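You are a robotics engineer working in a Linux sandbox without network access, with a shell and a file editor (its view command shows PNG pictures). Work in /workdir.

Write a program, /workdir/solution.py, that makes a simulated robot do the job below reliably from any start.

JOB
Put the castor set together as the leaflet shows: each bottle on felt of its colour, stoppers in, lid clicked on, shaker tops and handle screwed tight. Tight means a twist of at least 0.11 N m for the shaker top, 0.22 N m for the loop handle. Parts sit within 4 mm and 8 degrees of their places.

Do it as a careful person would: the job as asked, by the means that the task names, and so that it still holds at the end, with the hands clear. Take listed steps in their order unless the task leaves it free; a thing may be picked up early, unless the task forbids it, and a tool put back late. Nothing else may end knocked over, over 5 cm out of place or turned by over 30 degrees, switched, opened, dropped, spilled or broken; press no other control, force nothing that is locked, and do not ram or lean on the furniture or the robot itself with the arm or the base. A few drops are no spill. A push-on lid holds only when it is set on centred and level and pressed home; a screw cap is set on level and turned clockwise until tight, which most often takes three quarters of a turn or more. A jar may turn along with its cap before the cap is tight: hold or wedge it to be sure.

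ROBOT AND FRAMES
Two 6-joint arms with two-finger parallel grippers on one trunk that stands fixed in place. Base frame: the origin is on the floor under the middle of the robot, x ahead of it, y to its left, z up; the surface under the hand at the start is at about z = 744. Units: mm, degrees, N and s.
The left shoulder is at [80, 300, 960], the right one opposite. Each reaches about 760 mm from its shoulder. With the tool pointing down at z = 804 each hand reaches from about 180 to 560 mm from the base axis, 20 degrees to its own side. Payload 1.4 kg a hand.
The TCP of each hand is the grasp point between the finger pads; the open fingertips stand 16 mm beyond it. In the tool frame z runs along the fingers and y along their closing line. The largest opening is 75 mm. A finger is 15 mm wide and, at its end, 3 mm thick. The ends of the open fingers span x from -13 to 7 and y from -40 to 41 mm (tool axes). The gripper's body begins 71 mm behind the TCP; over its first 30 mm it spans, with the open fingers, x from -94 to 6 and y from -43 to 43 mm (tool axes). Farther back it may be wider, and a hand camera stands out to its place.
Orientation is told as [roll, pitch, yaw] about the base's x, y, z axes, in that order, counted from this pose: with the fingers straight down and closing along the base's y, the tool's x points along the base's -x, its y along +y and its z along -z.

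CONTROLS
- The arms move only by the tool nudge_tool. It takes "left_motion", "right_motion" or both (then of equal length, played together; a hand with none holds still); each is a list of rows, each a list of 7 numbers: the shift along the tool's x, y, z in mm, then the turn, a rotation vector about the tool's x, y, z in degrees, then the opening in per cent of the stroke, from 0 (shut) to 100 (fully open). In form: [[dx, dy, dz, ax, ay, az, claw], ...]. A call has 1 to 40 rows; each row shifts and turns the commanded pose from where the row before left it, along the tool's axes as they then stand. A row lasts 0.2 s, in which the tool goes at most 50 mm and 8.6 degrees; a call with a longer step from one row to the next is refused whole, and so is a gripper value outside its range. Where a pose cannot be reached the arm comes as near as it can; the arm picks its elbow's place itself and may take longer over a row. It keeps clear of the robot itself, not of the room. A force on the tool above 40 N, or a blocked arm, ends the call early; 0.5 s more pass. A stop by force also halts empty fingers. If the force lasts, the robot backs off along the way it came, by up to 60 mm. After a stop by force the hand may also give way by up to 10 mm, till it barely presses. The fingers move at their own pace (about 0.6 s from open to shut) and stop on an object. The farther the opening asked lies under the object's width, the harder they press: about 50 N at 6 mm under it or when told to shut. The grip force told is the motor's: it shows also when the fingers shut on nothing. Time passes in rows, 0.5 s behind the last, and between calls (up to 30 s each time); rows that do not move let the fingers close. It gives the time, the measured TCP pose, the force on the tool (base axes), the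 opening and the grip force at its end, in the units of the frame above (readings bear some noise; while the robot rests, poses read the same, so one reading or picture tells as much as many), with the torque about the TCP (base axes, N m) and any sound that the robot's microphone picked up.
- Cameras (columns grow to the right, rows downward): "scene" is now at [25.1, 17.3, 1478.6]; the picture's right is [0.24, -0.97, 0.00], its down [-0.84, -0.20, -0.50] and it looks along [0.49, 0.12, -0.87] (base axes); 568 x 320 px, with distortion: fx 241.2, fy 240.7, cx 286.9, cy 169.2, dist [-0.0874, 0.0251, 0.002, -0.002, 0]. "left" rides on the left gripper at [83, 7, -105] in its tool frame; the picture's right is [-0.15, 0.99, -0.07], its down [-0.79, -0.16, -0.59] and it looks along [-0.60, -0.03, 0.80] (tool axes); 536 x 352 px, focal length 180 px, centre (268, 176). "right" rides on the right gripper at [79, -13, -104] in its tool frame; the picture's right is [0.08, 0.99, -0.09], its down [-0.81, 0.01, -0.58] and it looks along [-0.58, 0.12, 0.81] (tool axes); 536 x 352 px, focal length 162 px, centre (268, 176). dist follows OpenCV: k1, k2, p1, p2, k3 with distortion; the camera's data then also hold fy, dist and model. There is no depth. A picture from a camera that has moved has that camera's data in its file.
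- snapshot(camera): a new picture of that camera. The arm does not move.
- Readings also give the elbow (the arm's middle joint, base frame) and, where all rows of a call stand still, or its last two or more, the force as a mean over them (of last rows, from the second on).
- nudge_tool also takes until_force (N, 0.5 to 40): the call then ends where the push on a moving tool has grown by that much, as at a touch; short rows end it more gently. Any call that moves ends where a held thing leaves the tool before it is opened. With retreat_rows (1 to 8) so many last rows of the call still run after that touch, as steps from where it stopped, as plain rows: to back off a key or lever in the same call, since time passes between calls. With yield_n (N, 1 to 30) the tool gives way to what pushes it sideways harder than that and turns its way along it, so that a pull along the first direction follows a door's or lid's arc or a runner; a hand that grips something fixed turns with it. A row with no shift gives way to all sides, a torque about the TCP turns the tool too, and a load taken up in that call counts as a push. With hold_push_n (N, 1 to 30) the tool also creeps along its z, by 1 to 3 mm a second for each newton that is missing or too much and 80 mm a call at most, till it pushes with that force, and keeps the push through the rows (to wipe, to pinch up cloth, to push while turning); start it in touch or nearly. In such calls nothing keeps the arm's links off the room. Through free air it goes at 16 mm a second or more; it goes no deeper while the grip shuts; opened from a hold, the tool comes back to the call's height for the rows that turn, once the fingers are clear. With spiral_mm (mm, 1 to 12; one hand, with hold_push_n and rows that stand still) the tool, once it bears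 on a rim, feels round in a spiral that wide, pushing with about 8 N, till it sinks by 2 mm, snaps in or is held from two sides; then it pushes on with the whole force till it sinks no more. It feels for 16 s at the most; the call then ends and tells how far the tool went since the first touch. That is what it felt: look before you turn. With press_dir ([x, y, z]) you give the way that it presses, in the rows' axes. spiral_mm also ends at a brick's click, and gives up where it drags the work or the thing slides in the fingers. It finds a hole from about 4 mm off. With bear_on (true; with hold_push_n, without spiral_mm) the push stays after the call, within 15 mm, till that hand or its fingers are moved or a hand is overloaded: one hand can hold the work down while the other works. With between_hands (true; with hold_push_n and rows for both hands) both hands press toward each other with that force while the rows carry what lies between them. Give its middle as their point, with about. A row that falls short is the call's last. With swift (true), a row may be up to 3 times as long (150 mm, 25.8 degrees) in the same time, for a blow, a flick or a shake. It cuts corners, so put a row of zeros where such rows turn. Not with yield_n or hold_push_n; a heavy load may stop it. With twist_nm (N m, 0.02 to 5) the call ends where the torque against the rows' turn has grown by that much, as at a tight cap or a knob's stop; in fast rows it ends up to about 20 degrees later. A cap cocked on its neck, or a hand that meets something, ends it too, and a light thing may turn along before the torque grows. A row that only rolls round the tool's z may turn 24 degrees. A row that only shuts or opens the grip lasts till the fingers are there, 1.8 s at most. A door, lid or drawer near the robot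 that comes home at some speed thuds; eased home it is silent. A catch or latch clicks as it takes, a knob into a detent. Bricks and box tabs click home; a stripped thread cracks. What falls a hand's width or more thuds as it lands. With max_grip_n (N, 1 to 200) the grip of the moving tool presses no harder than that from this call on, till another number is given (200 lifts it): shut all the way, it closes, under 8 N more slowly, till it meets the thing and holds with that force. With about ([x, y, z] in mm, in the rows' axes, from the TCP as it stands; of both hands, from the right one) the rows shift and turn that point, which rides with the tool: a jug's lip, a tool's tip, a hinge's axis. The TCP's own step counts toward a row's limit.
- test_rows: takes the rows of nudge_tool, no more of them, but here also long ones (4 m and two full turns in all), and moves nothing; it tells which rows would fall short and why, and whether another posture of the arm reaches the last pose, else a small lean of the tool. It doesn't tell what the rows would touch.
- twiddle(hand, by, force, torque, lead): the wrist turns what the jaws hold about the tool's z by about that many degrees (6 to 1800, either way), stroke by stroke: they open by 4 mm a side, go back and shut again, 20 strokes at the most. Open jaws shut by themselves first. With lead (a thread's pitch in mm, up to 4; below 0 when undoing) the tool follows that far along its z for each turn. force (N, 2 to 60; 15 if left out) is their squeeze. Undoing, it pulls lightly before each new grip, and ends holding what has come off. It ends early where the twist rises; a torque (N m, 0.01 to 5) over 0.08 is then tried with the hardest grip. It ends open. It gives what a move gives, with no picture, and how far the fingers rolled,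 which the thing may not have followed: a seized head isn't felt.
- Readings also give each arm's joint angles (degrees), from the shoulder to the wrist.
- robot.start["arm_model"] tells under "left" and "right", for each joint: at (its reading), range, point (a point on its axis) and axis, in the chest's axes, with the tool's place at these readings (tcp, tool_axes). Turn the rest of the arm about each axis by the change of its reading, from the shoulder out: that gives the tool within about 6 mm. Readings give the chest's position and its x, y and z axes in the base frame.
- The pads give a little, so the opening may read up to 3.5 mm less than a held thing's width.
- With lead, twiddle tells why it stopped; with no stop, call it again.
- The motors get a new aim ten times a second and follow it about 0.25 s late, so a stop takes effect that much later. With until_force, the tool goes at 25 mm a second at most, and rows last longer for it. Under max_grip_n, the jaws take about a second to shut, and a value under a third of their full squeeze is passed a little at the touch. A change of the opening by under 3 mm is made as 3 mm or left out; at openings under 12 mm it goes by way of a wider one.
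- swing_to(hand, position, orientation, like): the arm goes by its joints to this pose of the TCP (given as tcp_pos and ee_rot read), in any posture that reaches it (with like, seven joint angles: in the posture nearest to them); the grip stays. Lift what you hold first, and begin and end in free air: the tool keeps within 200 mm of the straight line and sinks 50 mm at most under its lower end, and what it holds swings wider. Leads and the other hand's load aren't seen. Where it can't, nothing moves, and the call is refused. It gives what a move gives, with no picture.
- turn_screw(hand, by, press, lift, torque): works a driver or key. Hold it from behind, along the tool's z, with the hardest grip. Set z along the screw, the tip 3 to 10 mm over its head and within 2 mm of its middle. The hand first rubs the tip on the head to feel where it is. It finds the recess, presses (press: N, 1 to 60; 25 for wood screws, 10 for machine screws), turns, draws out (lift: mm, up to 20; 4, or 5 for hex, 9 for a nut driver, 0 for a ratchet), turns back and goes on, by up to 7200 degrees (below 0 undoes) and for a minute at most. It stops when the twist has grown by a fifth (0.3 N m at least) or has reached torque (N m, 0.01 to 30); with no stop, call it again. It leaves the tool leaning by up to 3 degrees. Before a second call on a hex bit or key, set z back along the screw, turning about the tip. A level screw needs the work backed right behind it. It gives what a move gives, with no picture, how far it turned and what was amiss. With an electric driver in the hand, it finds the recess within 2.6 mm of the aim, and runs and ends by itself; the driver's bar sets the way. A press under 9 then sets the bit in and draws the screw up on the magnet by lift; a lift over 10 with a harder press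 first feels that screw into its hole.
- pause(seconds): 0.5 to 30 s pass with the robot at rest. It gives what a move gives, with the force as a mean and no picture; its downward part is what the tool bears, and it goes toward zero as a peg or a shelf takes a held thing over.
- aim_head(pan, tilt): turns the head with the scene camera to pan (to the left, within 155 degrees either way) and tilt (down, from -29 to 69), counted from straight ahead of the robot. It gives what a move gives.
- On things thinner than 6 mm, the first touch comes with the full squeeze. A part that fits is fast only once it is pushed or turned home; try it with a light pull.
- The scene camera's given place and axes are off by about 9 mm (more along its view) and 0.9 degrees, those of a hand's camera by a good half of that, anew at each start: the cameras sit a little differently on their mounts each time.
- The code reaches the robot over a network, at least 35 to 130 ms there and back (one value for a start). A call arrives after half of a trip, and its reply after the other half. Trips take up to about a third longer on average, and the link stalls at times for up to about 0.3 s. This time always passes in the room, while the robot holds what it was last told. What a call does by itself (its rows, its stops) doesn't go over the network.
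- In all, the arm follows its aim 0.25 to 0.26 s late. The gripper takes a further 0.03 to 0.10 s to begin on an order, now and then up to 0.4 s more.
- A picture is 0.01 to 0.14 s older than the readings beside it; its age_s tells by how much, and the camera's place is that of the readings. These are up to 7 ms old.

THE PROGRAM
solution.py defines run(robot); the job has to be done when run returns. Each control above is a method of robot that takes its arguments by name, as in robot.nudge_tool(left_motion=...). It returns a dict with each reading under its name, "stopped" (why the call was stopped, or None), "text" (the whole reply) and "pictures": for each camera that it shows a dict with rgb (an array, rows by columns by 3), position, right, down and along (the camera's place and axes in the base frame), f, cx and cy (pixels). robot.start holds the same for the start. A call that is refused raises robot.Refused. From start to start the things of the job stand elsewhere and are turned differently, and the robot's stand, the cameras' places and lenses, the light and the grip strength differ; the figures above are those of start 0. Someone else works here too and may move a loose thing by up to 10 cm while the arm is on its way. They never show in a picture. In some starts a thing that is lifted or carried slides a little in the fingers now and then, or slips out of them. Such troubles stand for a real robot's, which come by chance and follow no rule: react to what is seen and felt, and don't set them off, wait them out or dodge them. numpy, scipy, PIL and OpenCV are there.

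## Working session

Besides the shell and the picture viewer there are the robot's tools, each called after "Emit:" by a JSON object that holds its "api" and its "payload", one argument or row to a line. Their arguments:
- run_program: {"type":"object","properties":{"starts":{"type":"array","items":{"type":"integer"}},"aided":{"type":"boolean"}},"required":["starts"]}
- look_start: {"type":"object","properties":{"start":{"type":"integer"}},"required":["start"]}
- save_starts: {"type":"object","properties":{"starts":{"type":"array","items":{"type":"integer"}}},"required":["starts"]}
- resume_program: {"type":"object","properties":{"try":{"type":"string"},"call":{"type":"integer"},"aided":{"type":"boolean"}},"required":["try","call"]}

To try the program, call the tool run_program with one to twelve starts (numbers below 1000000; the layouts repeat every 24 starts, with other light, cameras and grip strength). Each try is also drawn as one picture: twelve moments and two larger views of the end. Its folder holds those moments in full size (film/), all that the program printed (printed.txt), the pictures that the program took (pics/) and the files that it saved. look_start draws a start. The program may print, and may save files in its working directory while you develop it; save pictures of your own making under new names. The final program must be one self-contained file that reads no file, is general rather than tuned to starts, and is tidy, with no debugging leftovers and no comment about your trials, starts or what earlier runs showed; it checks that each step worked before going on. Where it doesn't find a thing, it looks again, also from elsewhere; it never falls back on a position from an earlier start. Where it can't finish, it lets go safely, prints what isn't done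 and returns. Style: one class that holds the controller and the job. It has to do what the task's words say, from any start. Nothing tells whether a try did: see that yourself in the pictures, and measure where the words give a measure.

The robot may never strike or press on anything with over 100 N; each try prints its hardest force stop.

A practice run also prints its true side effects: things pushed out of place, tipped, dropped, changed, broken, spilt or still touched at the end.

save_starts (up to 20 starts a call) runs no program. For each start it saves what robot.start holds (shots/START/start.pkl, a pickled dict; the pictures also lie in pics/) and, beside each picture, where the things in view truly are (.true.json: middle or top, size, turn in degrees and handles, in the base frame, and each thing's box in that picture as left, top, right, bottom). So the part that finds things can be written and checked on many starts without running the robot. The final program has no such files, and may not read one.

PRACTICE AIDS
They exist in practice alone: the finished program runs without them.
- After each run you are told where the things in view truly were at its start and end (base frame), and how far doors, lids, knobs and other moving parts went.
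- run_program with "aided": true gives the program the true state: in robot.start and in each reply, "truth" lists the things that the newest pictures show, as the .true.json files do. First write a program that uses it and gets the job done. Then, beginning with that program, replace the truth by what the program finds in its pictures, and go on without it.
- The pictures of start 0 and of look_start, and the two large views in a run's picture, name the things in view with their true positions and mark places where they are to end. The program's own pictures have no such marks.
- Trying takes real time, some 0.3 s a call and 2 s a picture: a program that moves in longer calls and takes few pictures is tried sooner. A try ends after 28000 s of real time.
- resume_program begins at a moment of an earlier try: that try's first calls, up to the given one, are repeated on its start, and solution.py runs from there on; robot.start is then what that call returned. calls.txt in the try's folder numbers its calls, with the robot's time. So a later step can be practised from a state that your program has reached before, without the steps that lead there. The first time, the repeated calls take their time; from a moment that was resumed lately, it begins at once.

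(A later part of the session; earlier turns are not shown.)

```bash
cd /workdir; cat src/n_survey.py src/p_plan.py
```

```text
    # ------------------------------------------------------------ looking around

    def look(self, arm):
        """A picture of a hand's camera; what the hand holds is masked, except in its attribute in_hand."""
        view = make_view(self.robot.snapshot(camera=arm.hand)["pictures"][arm.hand], arm)
        if arm.held:
            split_view(view, arm.held.shape, view.tool @ arm.grip, self.around(view.tool[:3, 3]))
        return view

    def visit(self, arm, stops, last=None):
        """Takes a picture at each set of link angles that the arm finds a way to."""
        stops, views = list(stops), []
        while stops:
            ahead = length((np.array(stops) - arm.motors) * SWING)
            stop = stops.pop(np.argmin(ahead if last is None else ahead - length((np.array(stops) - last) * SWING)))
            if self.travel(arm, stop, needed=False):
                views.append(self.look(arm))
        return views

    def tour(self, arm, count, spots, views, forward=(230, 620), tilts=(-30, 45), rivals=20):
        """Adds pictures of the spots to the views, from varied poses above everything that stands on the table."""
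        draw, cargo = self.random.uniform, cargo_of(arm)
        tips = draw(*np.transpose([forward, (-70, 520), (170, 255)]), (600, 3)) * [1, SIDE[arm.hand], 1] + UP * self.table
        poses = np.array([pose_of(tip, tool_axes(heading(tip - arm.points[0]) + draw(-75, 75), draw(*tilts), draw(-25, 25)))
                          for tip in tips])
        stops = solve_joints(arm, poses, 6)
        free = self.clearance(arm, stops, self.obstacles(arm), arm.claw, cargo) > 40
        free = np.nonzero(free & (tips @ self.back[:3] > self.back[3]))[0]
        seen, chosen = sum(sight(view.tool, spots) for view in views), []
        for group in np.array_split(free[:rivals * count], count):
            if len(group):
                best = max(group, key=lambda i: np.sum(sight(poses[i], spots) / (0.5 + seen) ** 2))
                seen = seen + sight(poses[best], spots)
                chosen.append(stops[best])
        views += self.visit(arm, chosen)

    def viewpoints(self, arm, spot, near, count, distance=70, floor=0.0, along=(0, 0, 0)):
        """Link angles, not far from a given set, at which the camera sees a spot from other sides, best along a line."""
        tilt, azimuth, back = box(range(-30, 71, 20), range(0, 360, 24), distance + vec(0, 45, 100, 170)).T
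        axes = tool_axes(azimuth, tilt)
        poses = pose_of(spot - axes[..., 0] * 25 - axes[..., 2] * back[:, None], axes)
        stops = solve_joints(arm, poses, 6)
        free = self.clearance(arm, stops, self.obstacles(arm), arm.claw, cargo_of(arm)) > 25
        free &= (poses[:, 2] @ np.c_[[0, 0, 16, 1], arm.mount[:, 3], [-94, 0, -70, 1]]).min(1) > floor + 20
        if arm.held and arm.held.kind in BOTTLES:         # open bottles are carried upright
            free &= (poses @ rigid(arm.grip))[:, 2, 2] > 0.96
        stops, eyes = stops[free], apply(poses[free], arm.mount[:3, 3]) - spot
        # The calibration holds less well with a nearly straight elbow, or with the wrist turned far aside.
        cost = (length(eyes) / 6 + length((stops - near) * SWING) / 7 - 60 * abs(unit(eyes) @ along)
                + np.maximum(50 - stops[:, 2], 0) + np.maximum(abs(stops[:, 4] - 90) - 55, 0) / 2)
        taken, chosen = [apply(tool_at(arm, near), arm.mount[:3, 3]) - spot], []
        for _ in range(min(count, len(stops))):
            apart = np.degrees(np.arccos(np.clip(unit(eyes) @ unit(np.array(taken)).T, -1, 1))).min(1)
            best = (np.minimum(apart, 50) - cost).argmax()
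            taken.append(eyes[best])
            chosen.append(stops[best])
        return chosen

    def survey(self):
        """Calibrates the arms, first from close by and then from as far out as the leaflet allows."""
        arms, views = list(self.arms.values()), self.views
        for arm in arms:
            self.tour(arm, 16, spread(WORK_AREA, 40, self.table), views, (290, 460), (-20, 30), 3)
        self.find_leaflet(calibrate(arms, views, True))
        for arm in arms[::-1]:
            self.tour(arm, 7, self.table_spots(30), views, (470, 680), (0, 45), 3)
            self.tour(arm, 5, self.table_spots(30), views)
        calibrate(arms, views, False)

    def take_stock(self):
        """Finds the stand, which gives the table's height and the set's size, and then all other parts."""
        stand, views = self.things["stand"], self.views
        for attempt in range(4):
            for arm in self.arms.values() if attempt else ():
                self.tour(arm, 5, self.table_spots(30), views)
            if stand.pose is None:
                fit = find_stand(views, self.table_spots(MAP_STEP))
                if fit.score < WAYS["stand"].least_score:
                    continue
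                self.scale = float(length(fit.pose[:3, 0]))
                stand.pose = plumb(fit.pose)
                self.level_table(unit(fit.pose[:3, 2]), fit.pose[:3, 3])
            self.detect(views, self.table_spots(3))
            if len(self.known()) == len(PARTS):
                break
        if any(self.things[name].pose is None for name in ("stand", "frame")):
            raise RuntimeError("the stand and the frame were not both found")
        feet = np.array([thing.pose[:3, 3] for thing in self.known() if abs(thing.pose[2, 3] - self.table) < 6])
        spans = feet - feet.mean(0)
        slope = np.linalg.solve(spans[:, :2].T @ spans[:, :2] + 200 ** 2 * np.eye(2), spans[:, :2].T @ spans[:, 2])
        self.level_table(unit(np.r_[-slope, 1]), feet.mean(0))
        views.clear()

    def find_leaflet(self, points):
        """Adds the leaflet to the scenery; its line marks the back of the table."""
        x, y, z = points.T
        normal, face = fit_plane(points[(x > 450) & (x < 1100) & (abs(y) < 650) & (abs(z - self.table - 170) < 120)], 4)
        across = unit(np.cross(UP, normal))
        slope = np.cross(normal, across)
        ends = np.percentile(face @ across, [1, 99])
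        foot = face.mean(0) + across * (ends.mean() - face.mean(0) @ across)
        foot -= slope * (foot[2] - self.table) / slope[2]
        half = max(np.ptp(ends) / 2 + 20, LEAFLET[0] - np.ptp(ends) / 2)
        self.leaflet = foot + box((-half, half), (-10, LEAFLET[1]), (-4, 0)) @ np.array([across, slope, normal])
        self.scenery = np.vstack([self.scenery, skin_of([self.leaflet], 5)])
        front = unit(normal * [1, 1, 0])
        self.back = np.r_[front, front @ foot + 30]

    def level_table(self, normal, about):
        """Turns the frame of reference until the table, which has this normal, is level in it."""
        change = turned(np.eye(4), turn_between(normal, UP), about)
        for arm in self.arms.values():
            base = change @ arm_base(arm)
            arm.cal[BASE_TURN], arm.cal[BASE_SHIFT] = turn_of(base[:3, :3]), apply(base, arm.points[0]) - arm.points[0]
        for view in self.views:
            place_view(view)
        for thing in self.known():
            thing.pose[:3, 3] = apply(change, thing.pose[:3, 3])
        self.table = about[2]

    def known(self, *without):
        return [thing for thing in self.things.values() if thing.pose is not None and all(thing is not x for x in without)]

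    def lost(self):
        return [thing for thing in self.things.values() if thing.pose is None and thing.last_pose is not None]

    def around(self, spot, *without):
        held = [arm.held for arm in self.arms.values()]
        return [thing for thing in self.known(*without, *held) if length(thing.pose[:2, 3] - spot[:2]) < 190]

    def table_spots(self, step, edge=0.0):
        spots = spread(WORK_AREA, step, self.table)
        ahead = spots @ self.back[:3] - self.back[3]
        return free_spots(spots[(ahead > edge - 70) & (ahead < TABLE_DEPTH - edge)], [self.leaflet], edge + 5)

    def sightings(self, views, kinds, spots, lying):
        """Pairs of a fit and a missing part, of kinds that look alike, which the fit may show; the best come first."""
        wanted = [thing for thing in self.things.values() if thing.kind in kinds and thing.pose is None]
        free, holder = free_spots(spots, map(skin_now, self.known()), 5), self.things["holder"].pose
        if "stopper" in kinds and holder is not None and not lying:
            free = np.vstack([free, apply(holder, spread(((-99, -30), (99, 30)), 3, 12))])
        poses, finds = [], []
        for kind in sorted({thing.kind for thing in wanted}) if len(free) else ():
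            for pose in rough_poses(views, kind, self.scale, free, 6, lying or kind == "handle"):
                if all(length(pose[:3, 3] - other[:3, 3]) > 4 for other in poses):
                    poses.append(pose)
        for pose in poses:
            colour = body_colour(views, pose)
            names = [name for name, kind in PARTS.items() if kind in kinds and (kinds != BOTTLES or name.startswith(colour))]
            fits = {kind: refine(views, kind, pose, self.around(pose[:3, 3])) for kind in set(map(PARTS.get, names))}
            kind = max(fits, key=lambda k: fits[k].score)
            finds += [(fits[kind], thing) for thing in wanted if thing.name in names and thing.kind == kind]
        return sorted(finds, key=lambda find: -merit(find[0]))

    def detect(self, views, spots, lying=False, needed=1.0):
        """Looks among the spots for every part whose place is not known.  Returns all sightings, also faint ones."""
        finds = []
        for kinds in LOOKALIKES:
            for fit, thing in self.sightings(views, kinds, spots, lying):
                taken = [middle_of(other.kind, other.pose) for other in self.known() if other.kind in kinds]
                if all(length(spot - middle_of(thing.kind, fit.pose)) > 24 for spot in taken):
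                    finds.append((fit, thing))
                    if thing.pose is None and evidence(fit, thing.kind) > needed:
                        thing.pose = fit.pose
        return finds

    def forget(self, thing):
        thing.last_pose, thing.pose, thing.done = thing.pose, None, False

    def lose(self, thing, how="is not where it was"):
        self.forget(thing)
        raise RuntimeError("the %s %s" % (thing.name, how))

    def views_about(self, spot):
        """Pictures of a part of the table, from above all that may stand there."""
        arm = min(self.arms.values(), key=lambda arm: (not arm.held, length(arm.points[0] - spot)))
        spot = vec(*spot[:2], np.clip(spot[2] - self.table, 40, 130) + self.table)
        near = np.r_[heading(spot - arm.points[0]) * np.sign(arm.axes[0, 2]), STRAIGHT_AHEAD[1:] + [20, 0, 60, 0, 0]]
        return self.visit(arm, self.viewpoints(arm, spot, near, 5, 130, self.floor(arm)))

    def search(self, thing):
        """Looks for a part that is not where it was: first close by, then all over the table.

        Faint sightings get a closer look, and one that stays faint is only taken when there is no other.
        """
        spots, stand = self.table_spots(3), self.things["stand"]

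        def spots_about(pose, radius):
            return spots[length((spots - middle_of(thing.kind, pose))[:, :2]) < radius + thing.shape.height / 2]

        before = stand.pose if thing.last_pose is None else thing.last_pose
        views, area = self.views_about(middle_of(thing.kind, before)), spots_about(before, 130)
        for wide, needed in ((not views, CLEARLY), (True, CLEARLY), (True, CLEARLY), (False, 1.0)):
            for arm in self.arms.values() if wide else ():
                self.tour(arm, 8, self.table_spots(30), views)
                area = spots
            self.follow_stand(views)
            if thing is not stand and thing.last_pose is not None:
                self.recall(views, thing, needed)
            faint = [fit for lying in (False, True) if thing.pose is None
                     for fit, part in self.detect(views, area, lying, needed) if part is thing]
            for fit in sorted(faint, key=lambda fit: -evidence(fit, thing.kind) - 0.3 * upright(fit.pose))[:3]:
                if thing.pose is None and evidence(fit, thing.kind) > (0.55 if upright(fit.pose) else 0.85):
                    self.detect(self.views_about(middle_of(thing.kind, fit.pose)), spots_about(fit.pose, 15),
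                                not upright(fit.pose), needed)
            if thing.pose is not None:
                return
        raise RuntimeError("the %s cannot be found" % thing.name)

    def follow_stand(self, views):
        """Finds the stand again if it has been moved; what is set on it has gone along."""
        stand = self.things["stand"]
        before = stand.last_pose if stand.pose is None else stand.pose
        near, fit = (refine(views, "stand", before, self.around(before[:3, 3], stand), reach) for reach in (3, 12))
        if fit.score < 1.6 * WAYS["stand"].least_score:
            fit = max(fit, find_stand(views, self.table_spots(MAP_STEP), self.scale), key=lambda fit: fit.score)
        if fit.score > 1.3 * max(WAYS["stand"].least_score, 0 if stand.pose is None else near.score):
            stand.pose = before
            change = shifted(fit.pose, UP * (before - fit.pose)[2, 3]) @ inverse(before)
            for part in [stand] + [part for part in self.known() if part.done]:
                part.pose = change @ part.pose

    def near_goal(self, thing, pose):
        return thing.name in STEPS and length((pose - self.goal_of(thing))[:2, 3]) < 40

    def leaning_fits(self, views, thing, pose):
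        """A list with the fit of a bottle, or of its cap, that leans in its ring; empty if it does not."""
        if not self.near_goal(thing, pose) or self.ring_of(thing) is None:
            return []
        ring = self.ring_of(thing)
        fit = fit_shape(best_views(views, ring), thing.shape, self.goal_of(thing), [2, 2, 4, 14, 14],
                        self.around(ring, thing), ring)
        fit.score *= 0.85                                 # it has more freedom than an upright fit
        return [fit] if lean_of(fit.pose) > 7 else []

    def recall(self, views, thing, needed):
        """Tries the places that are known for a lost part: where it was and, if that was close by, its seat."""
        seated = self.near_goal(thing, thing.last_pose)
        poses = [thing.last_pose] + ([self.goal_of(thing)] if seated else [])
        fits = [refine(views, thing.kind, pose, self.around(pose[:3, 3]), 10) for pose in poses]
        best = max(fits + self.leaning_fits(views, thing, thing.last_pose), key=lambda fit: fit.score)
        if evidence(best, thing.kind) > (0.6 if thing.fast else 0.95 if seated and upright(best.pose) else needed):
            thing.pose = best.pose

    def refit(self, views, thing, strict=True):
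        """Fits a part anew.  Returns False, and leaves its pose, unless the views (strict: the last too) show it there."""
        others = self.around(thing.pose[:3, 3], thing)
        fits = [refine(views, thing.kind, thing.pose, others, 8)]
        fits += self.leaning_fits(views, thing, thing.pose) if thing.kind in BOTTLES else []
        fit = max(fits, key=lambda fit: fit.score)
        latest = support(views[-1], thing.shape, fit.pose, others) if strict else None
        there = (fit is fits[0] and min(fit.score, latest or 1) > 0.7 * WAYS[thing.kind].least_score
                 and length((fit.pose - thing.pose)[:2, 3]) < (6 if strict else 9))
        if there:
            thing.pose = fit.pose
        return there

    def refit_base(self, views, base):
        """Makes sure where a part is that another is to be set on."""
        caps = [part for part in self.known() if part.done and PARTS[STEPS[part.name]] in BOTTLES]
        if base.kind == "frame" and len(caps) > 2:        # the bottles hide the frame, but their caps show its place
            poses = [shifted(cap.pose, (self.ring_of(cap) - cap.pose[:3, 3]) * [1, 1, 0]) for cap in caps]
            shape = joined([cap.shape for cap in caps], inverse(base.pose) @ poses)
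            fit = fit_shape(views, shape, base.pose, [8, 8, 3, 0, 0, 6])
            if fit.score > 0.14:
                base.pose = fit.pose
                return
        expected = self.goal_of(base) if base.kind in BOTTLES else base.pose
        if not self.refit(views, base):
            self.lose(base)
        if base.done:                                     # what holds it tells its place as well as the pictures do
            base.pose[:3, 3] = (base.pose + expected)[:3, 3] / 2

    def inspect(self, arm, spot, tool, count=2):
        """Pictures of a spot from several sides; the last is taken with the tool at the given pose."""
        last = solve_joints(arm, tool, 0)
        if np.isnan(last[0]):
            raise RuntimeError("a pose is out of reach")
        views = self.visit(arm, self.viewpoints(arm, spot, last, count), last)
        self.travel(arm, last)
        return views + [self.look(arm)]

    # ------------------------------------------------------------ choosing grips

    def rate_poses(self, arm, poses, opening, rise, obstacles):
        """The cost of each tool pose, with the hand's way to it and a rise from it; infinite where that fails."""
        paths = solve_joints(arm, np.array([poses, poses @ pose_of(HOVER[:3, 3] / 2), poses @ HOVER,
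                                            shifted(poses, UP * rise)]), 3)
        paths[:, np.isnan(paths).any((0, -1))] = np.nan
        graze = self.table + 0.5 - poses[..., 2, 3] - (poses[..., 2, :3] @ np.vstack(hand_pieces(opening)[:4]).T).min(-1)
        paths[:, graze > 3] = np.nan
        room = self.clearance(arm, paths, obstacles, opening).min(0)
        spare = np.minimum(paths - arm.cal[:6] - arm.limits[:, 0], arm.limits[:, 1] - paths + arm.cal[:6]).min((0, -1))
        tilt, roll = np.degrees([np.arctan2(-poses[..., 2, 0], -poses[..., 2, 2]), poses[..., 2, 1]])
        cost = (40 / np.clip(room, 1, 16) + 20 / np.minimum(spare, 25) + np.abs(paths[0, ..., 5]) / 120
                + ((tilt - 8) / 35) ** 2 + (roll / 12) ** 2 + 8 * np.maximum(graze, 0))
        return np.where(room > 1, cost, np.inf)

    def rate_grips(self, thing, pose, rise, symmetry, obstacles):
        """For each arm and each grip, the cost and the tool's pose of holding a part where a pose has it."""
        choices, frames = [], rigid(pose) @ spins(np.arange(symmetry) * 360 / symmetry)
        for (hand, arm), (width, risk, grips) in itertools.product(self.arms.items(), grip_sites(thing.kind, self.scale)):
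            poses = frames[:, None] @ grips
            cost = risk + self.rate_poses(arm, poses, width + 14, rise, obstacles[hand])
            choices += [Record(arm=arm, width=width, risk=risk, tool=poses[best, i], cost=cost[best, i])
                        for i, best in enumerate(cost.argmin(0))]
        return choices

    def resting_poses(self, thing):
        """Poses on free parts of the table, handy for the arms, in which a part can be set down."""
        lying = not upright(thing.pose) or thing.kind == "handle"
        size = max(thing.shape.radius, lying * thing.shape.height / 2) * self.scale
        spots = free_spots(self.table_spots(15, size), map(skin_now, self.known(thing)), size + 20)
        gaps = cKDTree(np.vstack([skin_now(x)[:, :2] for x in self.known(thing)])).query(spots[:, :2])[0] - size
        far = np.array([length(spots[:, :2] - arm.points[0, :2]) for arm in self.arms.values()])
        poses = [] if thing.kind == "handle" else [np.eye(4)]
        poses += list(spins(np.arange(0.0, 360, 45)) @ lying_pose(thing.kind)) * lying
        poses = [np.diag([self.scale] * 3 + [1]) @ shifted(p, -middle_of(thing.kind, p) * [1, 1, 0]) for p in poses]
        chosen = {i for reach in (*far, far.max(0))
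                  for i in peaks(spots, 2 * np.minimum(gaps, 70) - np.abs(reach - 380), 2, 70)}
        return [shifted(pose, spots[i]) for i in sorted(chosen) for pose in poses]

    def plan_carry(self, thing, goal, early=False):
        """The first leg of the best way to bring a part to its goal: take, put and the part's pose then.

        Where no grip serves both ends well, the part is set down on the way and taken anew.
        An early leg is made while the stand is empty, and ends where the filled stand will not be in the way.
        """
        way, stops = WAYS[thing.kind], [thing.pose, goal]
        now, obstacles = ({hand: self.obstacles(arm, thing, more=more) for hand, arm in self.arms.items()}
                          for more in ([], self.filling() if early else []))
        choices = [self.rate_grips(thing, thing.pose, LIFT, way.symmetry, now),
                   self.rate_grips(thing, goal, way.depth + LIFT, ROUND if thing.kind == "handle" else way.symmetry,
                                   obstacles if thing.kind == "handle" else now)]
        if early or min(take.cost + 2 * put.cost for take, put in zip(*choices)) > 2 * min(put.cost for put in choices[1]) + 12:
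            stops += self.resting_poses(thing)
            choices += [self.rate_grips(thing, pose, LIFT, way.symmetry, obstacles) for pose in stops[2:]]
        costs = np.array([[choice.cost for choice in row] for row in choices])
        costs[1] = 2 * costs[1] + [6 * choice.risk for choice in choices[1]]
        if thing.kind == "handle":                        # under a hand that leans back, the camera loses its foot
            costs[1] += [14 * (choice.tool[2, 0] > 0.4) for choice in choices[1]]
        costs[0] += self.random.uniform(0, 2 * max(thing.tries - 2, 0), costs.shape[1])   # late tries vary the grip
        legs = np.array([(row + costs).min(1) for row in costs]) + 3
        if early:
            legs[0, 1] = legs[1, 0] = np.inf
        stop = dijkstra(legs, indices=1, return_predecessors=True)[1][0]
        if stop < 0:
            raise RuntimeError("no grip brings the %s to its place" % thing.name)
        grip = (costs[0] + costs[stop]).argmin()
        return choices[0][grip], choices[stop][grip], stops[stop]

    def filling(self):
        """The surfaces of the five bottles once they are in the stand."""
        return [apply(self.goal_of(self.things[name]), SHAPES["bottle"].skin) for name in STEPS if name.split()[0] in SEATS]

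    def will_be_hidden(self, thing):
        """Whether a part will be much harder to take when the stand is filled."""
        now, later = (min(choice.cost for choice in self.rate_grips(
            thing, thing.pose, LIFT, WAYS[thing.kind].symmetry,
            {hand: self.obstacles(arm, *self.known(self.things["holder"]), more=more) for hand, arm in self.arms.items()}))
            for more in ([], self.filling()))
        return later > now + 8

    def plan_stroke(self, thing):
        """The best grip on a part that has been set on, and how far it can be turned clockwise from there."""
        step, tilts, plans = 7.5, np.arange(0.0, 91, 10), []
        turns = np.arange(0, 360, step)
        if thing.kind == "handle":                        # by the loop's faces or across it
            tips, widths = LOOP * self.scale - 8, {0: LOOP_WIRE, 90: LOOP_WIDTH, 180: LOOP_WIRE, 270: LOOP_WIDTH}
        elif thing.kind == "lid":                         # by the knob, so that the fingertips bear on the dome
            tips, widths = KNOB * self.scale, dict.fromkeys(turns, KNOB_WIDTH)
        else:                                             # a top now has free air under its rim
            tips, widths = -2 if thing.kind == "top" else WAYS[thing.kind].tips * self.scale, dict.fromkeys(turns, WAYS[thing.kind].width)
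        frame = pose_of(thing.pose[:3, 3], rotation(UP * heading(thing.pose[:3, 0])))
        poses = (frame @ grips_about(tips, tilts, -turns)).reshape(len(tilts), -1, 4, 4)
        for arm, width in itertools.product(self.arms.values(), set(widths.values())):
            costs = self.rate_poses(arm, poses, width * self.scale + 14, 0, self.obstacles(arm, thing))
            for i, j in zip(*np.nonzero(costs < np.inf)):
                if widths.get(turns[j]) == width:
                    worth = (turns if thing.kind in THREADS else 1) / (np.maximum.accumulate(np.roll(costs[i], -j)) + 6)
                    plans.append(Record(arm=arm, width=width * self.scale, tool=poses[i, j],
                                        turn=turns[worth.argmax()], worth=worth.max()))
        if not any(plan.worth for plan in plans):
            raise RuntimeError("no grip fastens the %s" % thing.name)
        return max(plans, key=lambda plan: plan.worth)

    def ring_of(self, thing):
        """The middle of the ring that holds a bottle, or the bottle of a cap; None for other parts."""
        for name in (thing.name, STEPS[thing.name]):
            if name.split()[0] in SEATS:
                return apply(self.goal_of(self.things[name]), UP * 33)
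        return None

    def goal_of(self, thing):
        """The pose in which a part is set on what it goes on."""
        base = self.things[STEPS[thing.name]]
        base = base.pose if base.done or base.name not in STEPS else self.goal_of(base)
        yaw = heading(self.things["stand"].pose[:3, 0])   # the felts tell which of the frame's like rings is meant
        axes = rotation(UP * (yaw + wrap(heading(base[:3, 0]) - yaw, 72))) * self.scale
        return pose_of(base[:3, 3] + axes @ (SEATS.get(thing.name.split()[0], 0) + UP * WAYS[thing.kind].seat), axes)
```

```bash
cd /workdir; cat src/q_hand.py src/r_fasten.py src/s_job.py src/z_run.py
```

```text
    # ------------------------------------------------------------ taking and setting down

    def grasp(self, arm, thing, tool, width):
        """Brings a hovering hand to a tool pose and closes it on a part of that width."""
        for back, within in ((22, 2.5), (0, 1.5)):
            pose = tool @ pose_of([0, 0, -back])
            self.glide(arm, pose, 6)
            if (length(apply(tool_now(arm), PAD) - apply(pose, PAD)) > 16
                    or length(self.settle(arm, pose, within=within, tries=4)[:3]) > 3 * within):
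                raise RuntimeError("the hand does not get to the %s" % thing.name)
        self.bear(arm, still=0)
        self.set_claw(arm, 0)
        if abs(arm.opening + 1 - width) > 4.5:
            self.set_claw(arm, max(width, arm.opening) + 15)
            raise RuntimeError("the fingers missed the %s" % thing.name)

    def seize(self, thing, choice):
        """Grips a part where it is known to be; returns the arm."""
        choice.arm.claw = min(choice.width + 15, FULL_OPENING)
        self.travel(choice.arm, choice.tool @ HOVER)
        self.grasp(choice.arm, thing, choice.tool, choice.width)
        return choice.arm

    def take(self, thing, choice):
        """Lifts a part, after making sure where it is."""
        arm, grip = choice.arm, inverse(rigid(thing.pose)) @ choice.tool
        arm.claw = min(choice.width + 15, FULL_OPENING)
        if not self.refit(self.inspect(arm, apply(choice.tool, PAD), choice.tool @ HOVER), thing):
            self.lose(thing)
        self.grasp(arm, thing, rigid(thing.pose) @ grip, choice.width)
        grip = inverse(tool_now(arm)) @ thing.pose
        axis = unit(grip[:3, 2])
        between = grip[:3, 3] + axis * (axis @ (PAD - grip[:3, 3]))
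        if abs(axis[1]) < 0.15 and abs(between[1]) < 10:  # the pads centre and straighten what they close on
            grip = shifted(turned(grip, turn_between(axis, unit(axis * [1, 0, 1])), between), [0, -between[1], 0])
        arm.held, arm.grip, arm.width = thing, grip, arm.opening
        self.sounds, thing.twists, thing.fast = "", [IDLE_TWIST] * 4, False
        expect_weight(arm, WAYS[thing.kind].weight * self.scale ** 3)
        tool = tool_now(arm)
        self.glide(arm, shifted(tool, UP * LIFT), 6)
        if tool_now(arm)[2, 3] < tool[2, 3] + LIFT / 3:
            self.glide(arm, tool, 6, free=False)
            self.release(arm)
            raise RuntimeError("the %s does not come free" % thing.name)
        self.check_grip(arm, [self.look(arm)])

    def carried(self, arm):
        """The pose of the held part."""
        arm.held.pose = tool_now(arm) @ arm.grip
        return arm.held.pose

    def check_grip(self, arm, views, doubted=False):
        arm.grip = fit_in_hand(views, arm.held.kind, arm.grip, doubted).pose
        if abs(arm.opening - arm.width) > 6:
            raise RuntimeError("the %s has shifted in the fingers" % arm.held.name)

    def check_swing(self, arm):
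        """Returns whether a held part has swung in the fingers.

        The hand's own camera cannot tell that from a slide, so the other hand looks from the side.
        """
        thing, other, tool = arm.held, self.arms[OTHER[arm.hand]], tool_now(arm)
        middle = middle_of(thing.kind, self.carried(arm))
        stops = self.viewpoints(other, middle, joints_now(other), 2, 50 + thing.shape.height / 2,
                                self.floor(arm) - 20, tool[:3, 1])
        views = self.visit(other, stops)
        self.park(other)
        if not views:
            return False
        axes, lean, roll = grip_freedom(thing.kind, arm.grip)
        covers = self.around(middle) + [Record(shape=Record(pieces=hand_pieces(arm.opening)), pose=tool)]
        steady, swung = (fit_shape(views, thing.shape, thing.pose, reach, covers, apply(tool, PAD), tool[:3, :3] @ axes, 0.01)
                         for reach in ([5, 5, 10], [8, 5, 12, lean, 20, roll]))
        if swung.score < 1.1 * steady.score + 0.02 or length(swung.step[3:6]) < 3:
            return False
        slide = swung.step[:3] - np.clip(swung.step[:3], -1.5, 1.5)   # the two arms disagree by about that much
        arm.grip = shifted(turned(arm.grip, axes @ swung.step[3:6], PAD), axes @ slide * [1, 0, 1])
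        return True

    def tool_for(self, arm, goal, tool):
        """The tool pose near a planned one that gives the held part the goal's place and axis."""
        pose = tool @ arm.grip
        tool = turned(tool, turn_between(unit(pose[:3, 2]), unit(goal[:3, 2])), pose[:3, 3])
        if arm.held.kind == "frame":
            tool = turned(tool, UP * wrap(heading(goal[:3, 0]) - heading((tool @ arm.grip)[:3, 0]), 72), pose[:3, 3])
        return shifted(tool, goal[:3, 3] - pose[:3, 3])

    def lower(self, arm, tool, force):
        """Goes down towards a tool pose until something bears that force; returns the height that is left."""
        left = tool_now(arm)[2, 3] - tool[2, 3]
        while left > 9 and force < 5:
            self.glide(arm, shifted(tool, UP * (left - 7)), 4, free=False, still=0)
            before, left = left, tool_now(arm)[2, 3] - tool[2, 3]
            if before - left < 2:
                break
        return self.press(arm, tool, force)

    def probe(self, arm, tool, depth, force):
        """Sets the held part just over a seat of that depth and lowers it; returns the height that is left."""
        q = solve_joints(arm, shifted(tool, UP * depth), -3)
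        if np.isnan(q[0]):
            raise RuntimeError("a pose is out of reach")
        q[1] += 3.5 / tool_jacobian(arm, q)[2, 1]
        above = tool_at(arm, q)
        self.glide(arm, shifted(above, UP * 4), 5)
        self.settle(arm, above, arm.grip[:3, 3], 0.6, fresh=True)
        self.carried(arm)
        self.dip(arm, tool_now(arm)[2, 3] - tool[2, 3] - depth + 3)
        left = self.lower(arm, tool, min(force, 9))
        lowest = -7
        if force > 9 and lowest < left < depth - 2.5:     # the arm bends under a hard push
            left, lowest = self.press(arm, tool, force, 9), -12
        beside = left < lowest or length(apply(tool_now(arm), PAD)[:2] - apply(tool, PAD)[:2]) > 7.5
        self.bear(arm)
        return depth if beside else left

    def find_felt(self, arm, tool):
        """Moves a bottle that stands on the rim of its felt around the column; the frame turns along."""
        frame, way = self.things["frame"], WAYS[arm.held.kind]
        askew = wrap(heading(frame.pose[:3, 0]) - heading(self.things["stand"].pose[:3, 0]), 72)
        for pose in frame.pose @ spins(vec(-3, 3, -6, 6, 0) * np.copysign(1, askew)):
            frame.pose = pose
            if self.probe(arm, self.tool_for(arm, self.goal_of(arm.held), tool), 5, way.press) < way.short:
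                return True
        return False

    def insert(self, arm, tool, offsets):
        """Lowers the held part into its seat; where it catches on the rim, it is tried a little to each side."""
        thing, way = arm.held, WAYS[arm.held.kind]
        depth = way.depth * self.scale
        if thing.kind in THREADS:                         # these seats are so shallow that the rim is felt first
            aside = THREADS[thing.kind].rim * tool[:3, 1]
            tool = shifted(tool, UP * (self.probe(arm, shifted(tool, aside), depth, way.press) - depth))
        for offset in offsets:
            left = self.probe(arm, shifted(tool, offset), depth, way.press)
            if left < way.short * self.scale:
                if thing.kind not in THREADS or self.start_thread(arm, thing):
                    return True
            elif thing.kind in BOTTLES and left < 10:
                return self.find_felt(arm, tool) or offsets is WIDE_PROBES
        return False

    def seat(self, arm, planned):
        """Puts the held part on what it goes on, after a close look at both."""
        thing = arm.held
        base, depth = self.things[STEPS[thing.name]], WAYS[thing.kind].depth * self.scale
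        for offsets in (NEAR_PROBES, WIDE_PROBES):
            goal = self.goal_of(thing)
            over = shifted(self.tool_for(arm, goal, planned), UP * (depth + LIFT - 5))
            views = self.inspect(arm, goal[:3, 3] + UP * depth, over)
            self.check_grip(arm, views, self.check_swing(arm) or offsets is WIDE_PROBES)
            self.refit_base(views, base)
            if self.insert(arm, self.tool_for(arm, self.goal_of(thing), planned), offsets):
                self.release(arm)
                thing.pose = pose_of(self.goal_of(thing)[:3, 3], plumb(thing.pose)[:3, :3])
                return
            self.glide(arm, over)
        raise RuntimeError("the %s does not go into its seat" % thing.name)

    def release(self, arm):
        """Opens the hand and draws it back."""
        if arm.held:
            self.carried(arm)
        expect_weight(arm, 0)
        self.bear(arm, still=0)
        self.set_claw(arm, arm.opening + 13)
        arm.held = None
        self.glide(arm, tool_now(arm) @ HOVER)

    def carry(self, thing, early=False):
        """Brings a part to its place, or to where it can be taken anew on the way there."""
        goal = self.goal_of(thing)
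        take, put, stop = self.plan_carry(thing, goal, early)
        arm = take.arm
        self.take(thing, take)
        if stop is goal:
            self.seat(arm, put.tool)
        else:
            self.set_down(arm, self.tool_for(arm, stop, put.tool))
        self.review(arm, thing)

    def put_away(self, arm):
        """Sets what a hand holds on a free part of the table."""
        thing = arm.held
        self.carried(arm)
        rests = np.array([rigid(pose) for pose in self.resting_poses(thing)]).reshape(-1, 1, 4, 4)
        tools = (rests @ spins(np.arange(ROUND) * 360 / ROUND) @ inverse(rigid(arm.grip))).reshape(-1, 4, 4)
        costs = self.rate_poses(arm, tools, arm.opening + 13, LIFT, self.obstacles(arm))
        if not (costs < np.inf).any():
            raise RuntimeError("there is no free place for the %s" % thing.name)
        self.set_down(arm, tools[costs.argmin()])

    def set_down(self, arm, tool):
        self.travel(arm, shifted(tool, UP * (LIFT - 5)))
        self.lower(arm, tool, 3)
        thing = arm.held
        self.release(arm)
        thing.pose[2, 3] = (tool @ arm.grip)[2, 3]
        if upright(thing.pose):
            thing.pose = plumb(thing.pose)

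    def straighten(self, thing):
        """Rights a bottle that leans in its ring; it is taken by its topmost part."""
        obstacles = {hand: self.obstacles(arm, thing, self.things[STEPS[thing.name]]) for hand, arm in self.arms.items()}
        choice = min(self.rate_grips(thing, thing.pose, 0, ROUND, obstacles), key=lambda choice: choice.cost)
        if choice.cost == np.inf:
            raise RuntimeError("no grip rights the %s" % thing.name)
        arm = self.seize(thing, choice)
        change = turned(np.eye(4), turn_between(unit(thing.pose[:3, 2]), UP), self.ring_of(thing))
        self.glide(arm, change @ tool_now(arm), 4, free=False)
        self.release(arm)
        thing.pose = change @ thing.pose
        self.review(arm, thing)

    def review(self, arm, thing):
        """Sees where a part has come to rest."""
        stops = self.viewpoints(arm, middle_of(thing.kind, thing.pose), joints_now(arm), 1, 60 + thing.shape.height / 2)
        views = [self.look(arm)] + self.visit(arm, stops)
        if not self.refit(views, thing):
            self.lose(thing)

    # ------------------------------------------------------------ fastening

    def arc(self, arm, thing, turn):
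        """Tool poses, one per row, that turn a part clockwise about its upright axis."""
        return turned(tool_now(arm), np.multiply.outer(np.arange(0, turn + 1, STROKE_STEP), -UP), thing.pose[:3, 3])

    def start_thread(self, arm, thing):
        """Turns a part that has just been set on as far as the grip allows.  Returns whether it can be let go."""
        self.carried(arm)
        poses = self.arc(arm, thing, 200)
        costs = self.rate_poses(arm, poses, arm.opening + 13, 0, self.obstacles(arm))
        path = solve_joints(arm, poses[:max(np.cumprod(costs < max(15, costs[0] + 2)).sum(), 1)], -3)
        self.follow(arm, path, 1, 6, False)
        if thing.kind != "handle":
            return True
        tool = tool_now(arm)                              # the handle would topple unless a light pull shows it fast
        self.glide(arm, shifted(tool, UP * 12), 4, free=False)
        thing.fast = tool_now(arm)[2, 3] < tool[2, 3] + 5
        if thing.fast:
            self.glide(arm, tool, 4, free=False)
        else:
            self.follow(arm, path[::-1] + joints_now(arm) - path[-1])
        return thing.fast

    def rethread(self, arm, thing):
        """Lifts a gripped top that has slid down past its thread, and sets it on again."""
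        tool = tool_now(arm)
        self.glide(arm, shifted(tool, UP * 9), 3, free=False)
        thing.pose[2, 3] += self.press(arm, tool, WAYS[thing.kind].press)

    def stroke(self, arm, thing, turn):
        """Turns a gripped part clockwise.  Pressing down, harder as it tightens, keeps a shaker from turning along."""
        thread, poses = THREADS[thing.kind], self.arc(arm, thing, turn)
        path = [q for q in solve_joints(arm, poses[1:], -3) if not np.isnan(q[0])]
        self.bear(arm, thread.press)
        while path and not self.is_home(thing):
            snug = net_twists(thing) > 0.1
            rows = thread.rows // 2 if snug[-2:].any() else thread.rows
            if not self.follow(arm, path[:rows], 1, thread.press * min(1 + snug.sum() / 20, 1.4), False):
                break
            path = path[rows:]
            thing.twists.append(self.reading[arm.hand + "_wrist_torque"][2])
        turn = wrap(heading(poses[0, :3, 1]) - heading(tool_now(arm)[:3, 1]) - turn / 2) + turn / 2
        thing.pose = shifted(turned(thing.pose, -UP * turn, thing.pose[:3, 3]), -UP * thread.pitch * self.scale * turn / 360)

    def screw(self, thing):
        """Turns a part stroke by stroke until it is tight, or until it has had more turns than its thread holds."""
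        thread, seat = THREADS[thing.kind], self.goal_of(thing)[:3, 3]
        left = 1.4 * 360 * thread.travel / thread.pitch
        while left > 0 and not self.is_home(thing):
            thing.pose[:3, 3] = np.clip(thing.pose[:3, 3], seat - UP * thread.travel * self.scale, seat)
            plan = self.plan_stroke(thing)
            arm = self.seize(thing, plan)
            self.stroke(arm, thing, plan.turn)
            left -= plan.turn
            if left <= 0 and thing.kind == "top" and not self.is_home(thing):
                self.rethread(arm, thing)
            self.release(arm)
        if not self.is_home(thing):
            thing.tries += 2
            raise RuntimeError("the %s does not get tight" % thing.name)

    def is_home(self, thing):
        if thing.kind in THREADS:
            return net_twists(thing)[-THREADS[thing.kind].readings:].mean() > THREADS[thing.kind].tight
        if thing.kind == "lid":
            return "heard: snap" in self.sounds
        return thing.pose[2, 3] < self.goal_of(thing)[2, 3] + 2.5

    def push_home(self, thing):
        for force in (28, 34):
            if not self.is_home(thing):
                arm = self.seize(thing, self.plan_stroke(thing))
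                self.press(arm, shifted(tool_now(arm), UP * (self.goal_of(thing) - thing.pose)[2, 3]), force)
                self.release(arm)
                self.review(arm, thing)
        if not self.is_home(thing):
            raise RuntimeError("the %s does not go home" % thing.name)

    # ------------------------------------------------------------ the job

    def in_place(self, thing):
        off = (thing.pose - self.goal_of(thing))[:3, 3]
        return (upright(thing.pose) and length(off[:2]) < (12 if thing.fast else 6)
                and -14 < off[2] < (10 if thing.kind == "stopper" else 5))

    def advance(self, thing):
        """Takes a step on from whatever state its part is in."""
        for part in [self.things["stand"], thing] + [part for part in self.lost() if not part.tries]:
            if part.pose is None:
                part.tries = max(part.tries, 1)
                self.search(part)
        for arm in self.arms.values():
            if arm.held:
                self.put_away(arm)
        for part in self.known() if thing.kind == "frame" and thing.tries < 4 else ():
            if part.kind in ("stopper", "top", "lid", "handle") and self.will_be_hidden(part):
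                self.carry(part, early=True)
        if upright(thing.pose) and lean_of(thing.pose) > 7 and self.ring_of(thing) is not None:
            self.straighten(thing)
        if not self.in_place(thing):
            self.carry(thing)
        if self.in_place(thing):
            if thing.kind in THREADS and not self.is_home(thing):
                self.screw(thing)
            elif thing.kind in ("stopper", "lid") and not thing.fast:
                self.push_home(thing)
            thing.fast = thing.done = True

    def get_clear(self, arm):
        """Takes a hand out from between the things after a mishap."""
        tool = tool_now(arm)
        if self.clearance(arm, joints_now(arm)[None], self.obstacles(arm), arm.opening, cargo_of(arm))[0] < 10:
            with contextlib.suppress(*self.mishaps):
                if arm.held:
                    self.glide(arm, shifted(tool, UP * LIFT), 5)
                else:
                    self.release(arm)

    def assemble(self):
        """Does the steps that are still open in the leaflet's order, each in several tries if need be."""
        while True:
            thing = next((thing for thing in self.undone() if thing.tries < TRIES
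                          and (thing.kind == "frame" or self.things[STEPS[thing.name]].done)), None)
            if thing is None:
                return
            thing.tries += 1
            try:
                self.advance(thing)
            except self.mishaps as mishap:
                print("Trying again: %s." % mishap)
                for arm in self.arms.values():
                    self.get_clear(arm)
                if thing.pose is not None and all(arm.held is not thing for arm in self.arms.values()):
                    self.forget(thing)

    def undone(self):
        return [self.things[name] for name in STEPS if not self.things[name].done]

    def check_set(self):
        """Looks the whole set over; a topmost part that is not seen in its place is open again."""
        views = self.views_about(self.things["stand"].pose[:3, 3])
        self.follow_stand(views)
        for thing in self.known():
            if thing.done and thing.name not in STEPS.values():
                if not (self.refit(views, thing, False) and self.in_place(thing)):
                    self.forget(thing)

    def withdraw(self):
        """Sets down whatever is still held and takes both arms away from the table."""
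        for arm, action in itertools.product(self.arms.values(), (self.put_away, self.park)):
            with contextlib.suppress(*self.mishaps):
                if arm.held or action == self.park:
                    action(arm)

    def run(self):
        try:
            self.survey()
            self.take_stock()
            self.assemble()
            if not self.undone():
                self.check_set()
                self.assemble()
        except self.mishaps as failure:
            print("Giving up: %s." % failure)
        self.withdraw()
        names = [thing.name for thing in self.undone()]
        print("Not done: %s." % ", ".join(names) if names else "The castor set is assembled.")


def run(robot):
    CastorJob(robot).run()
```

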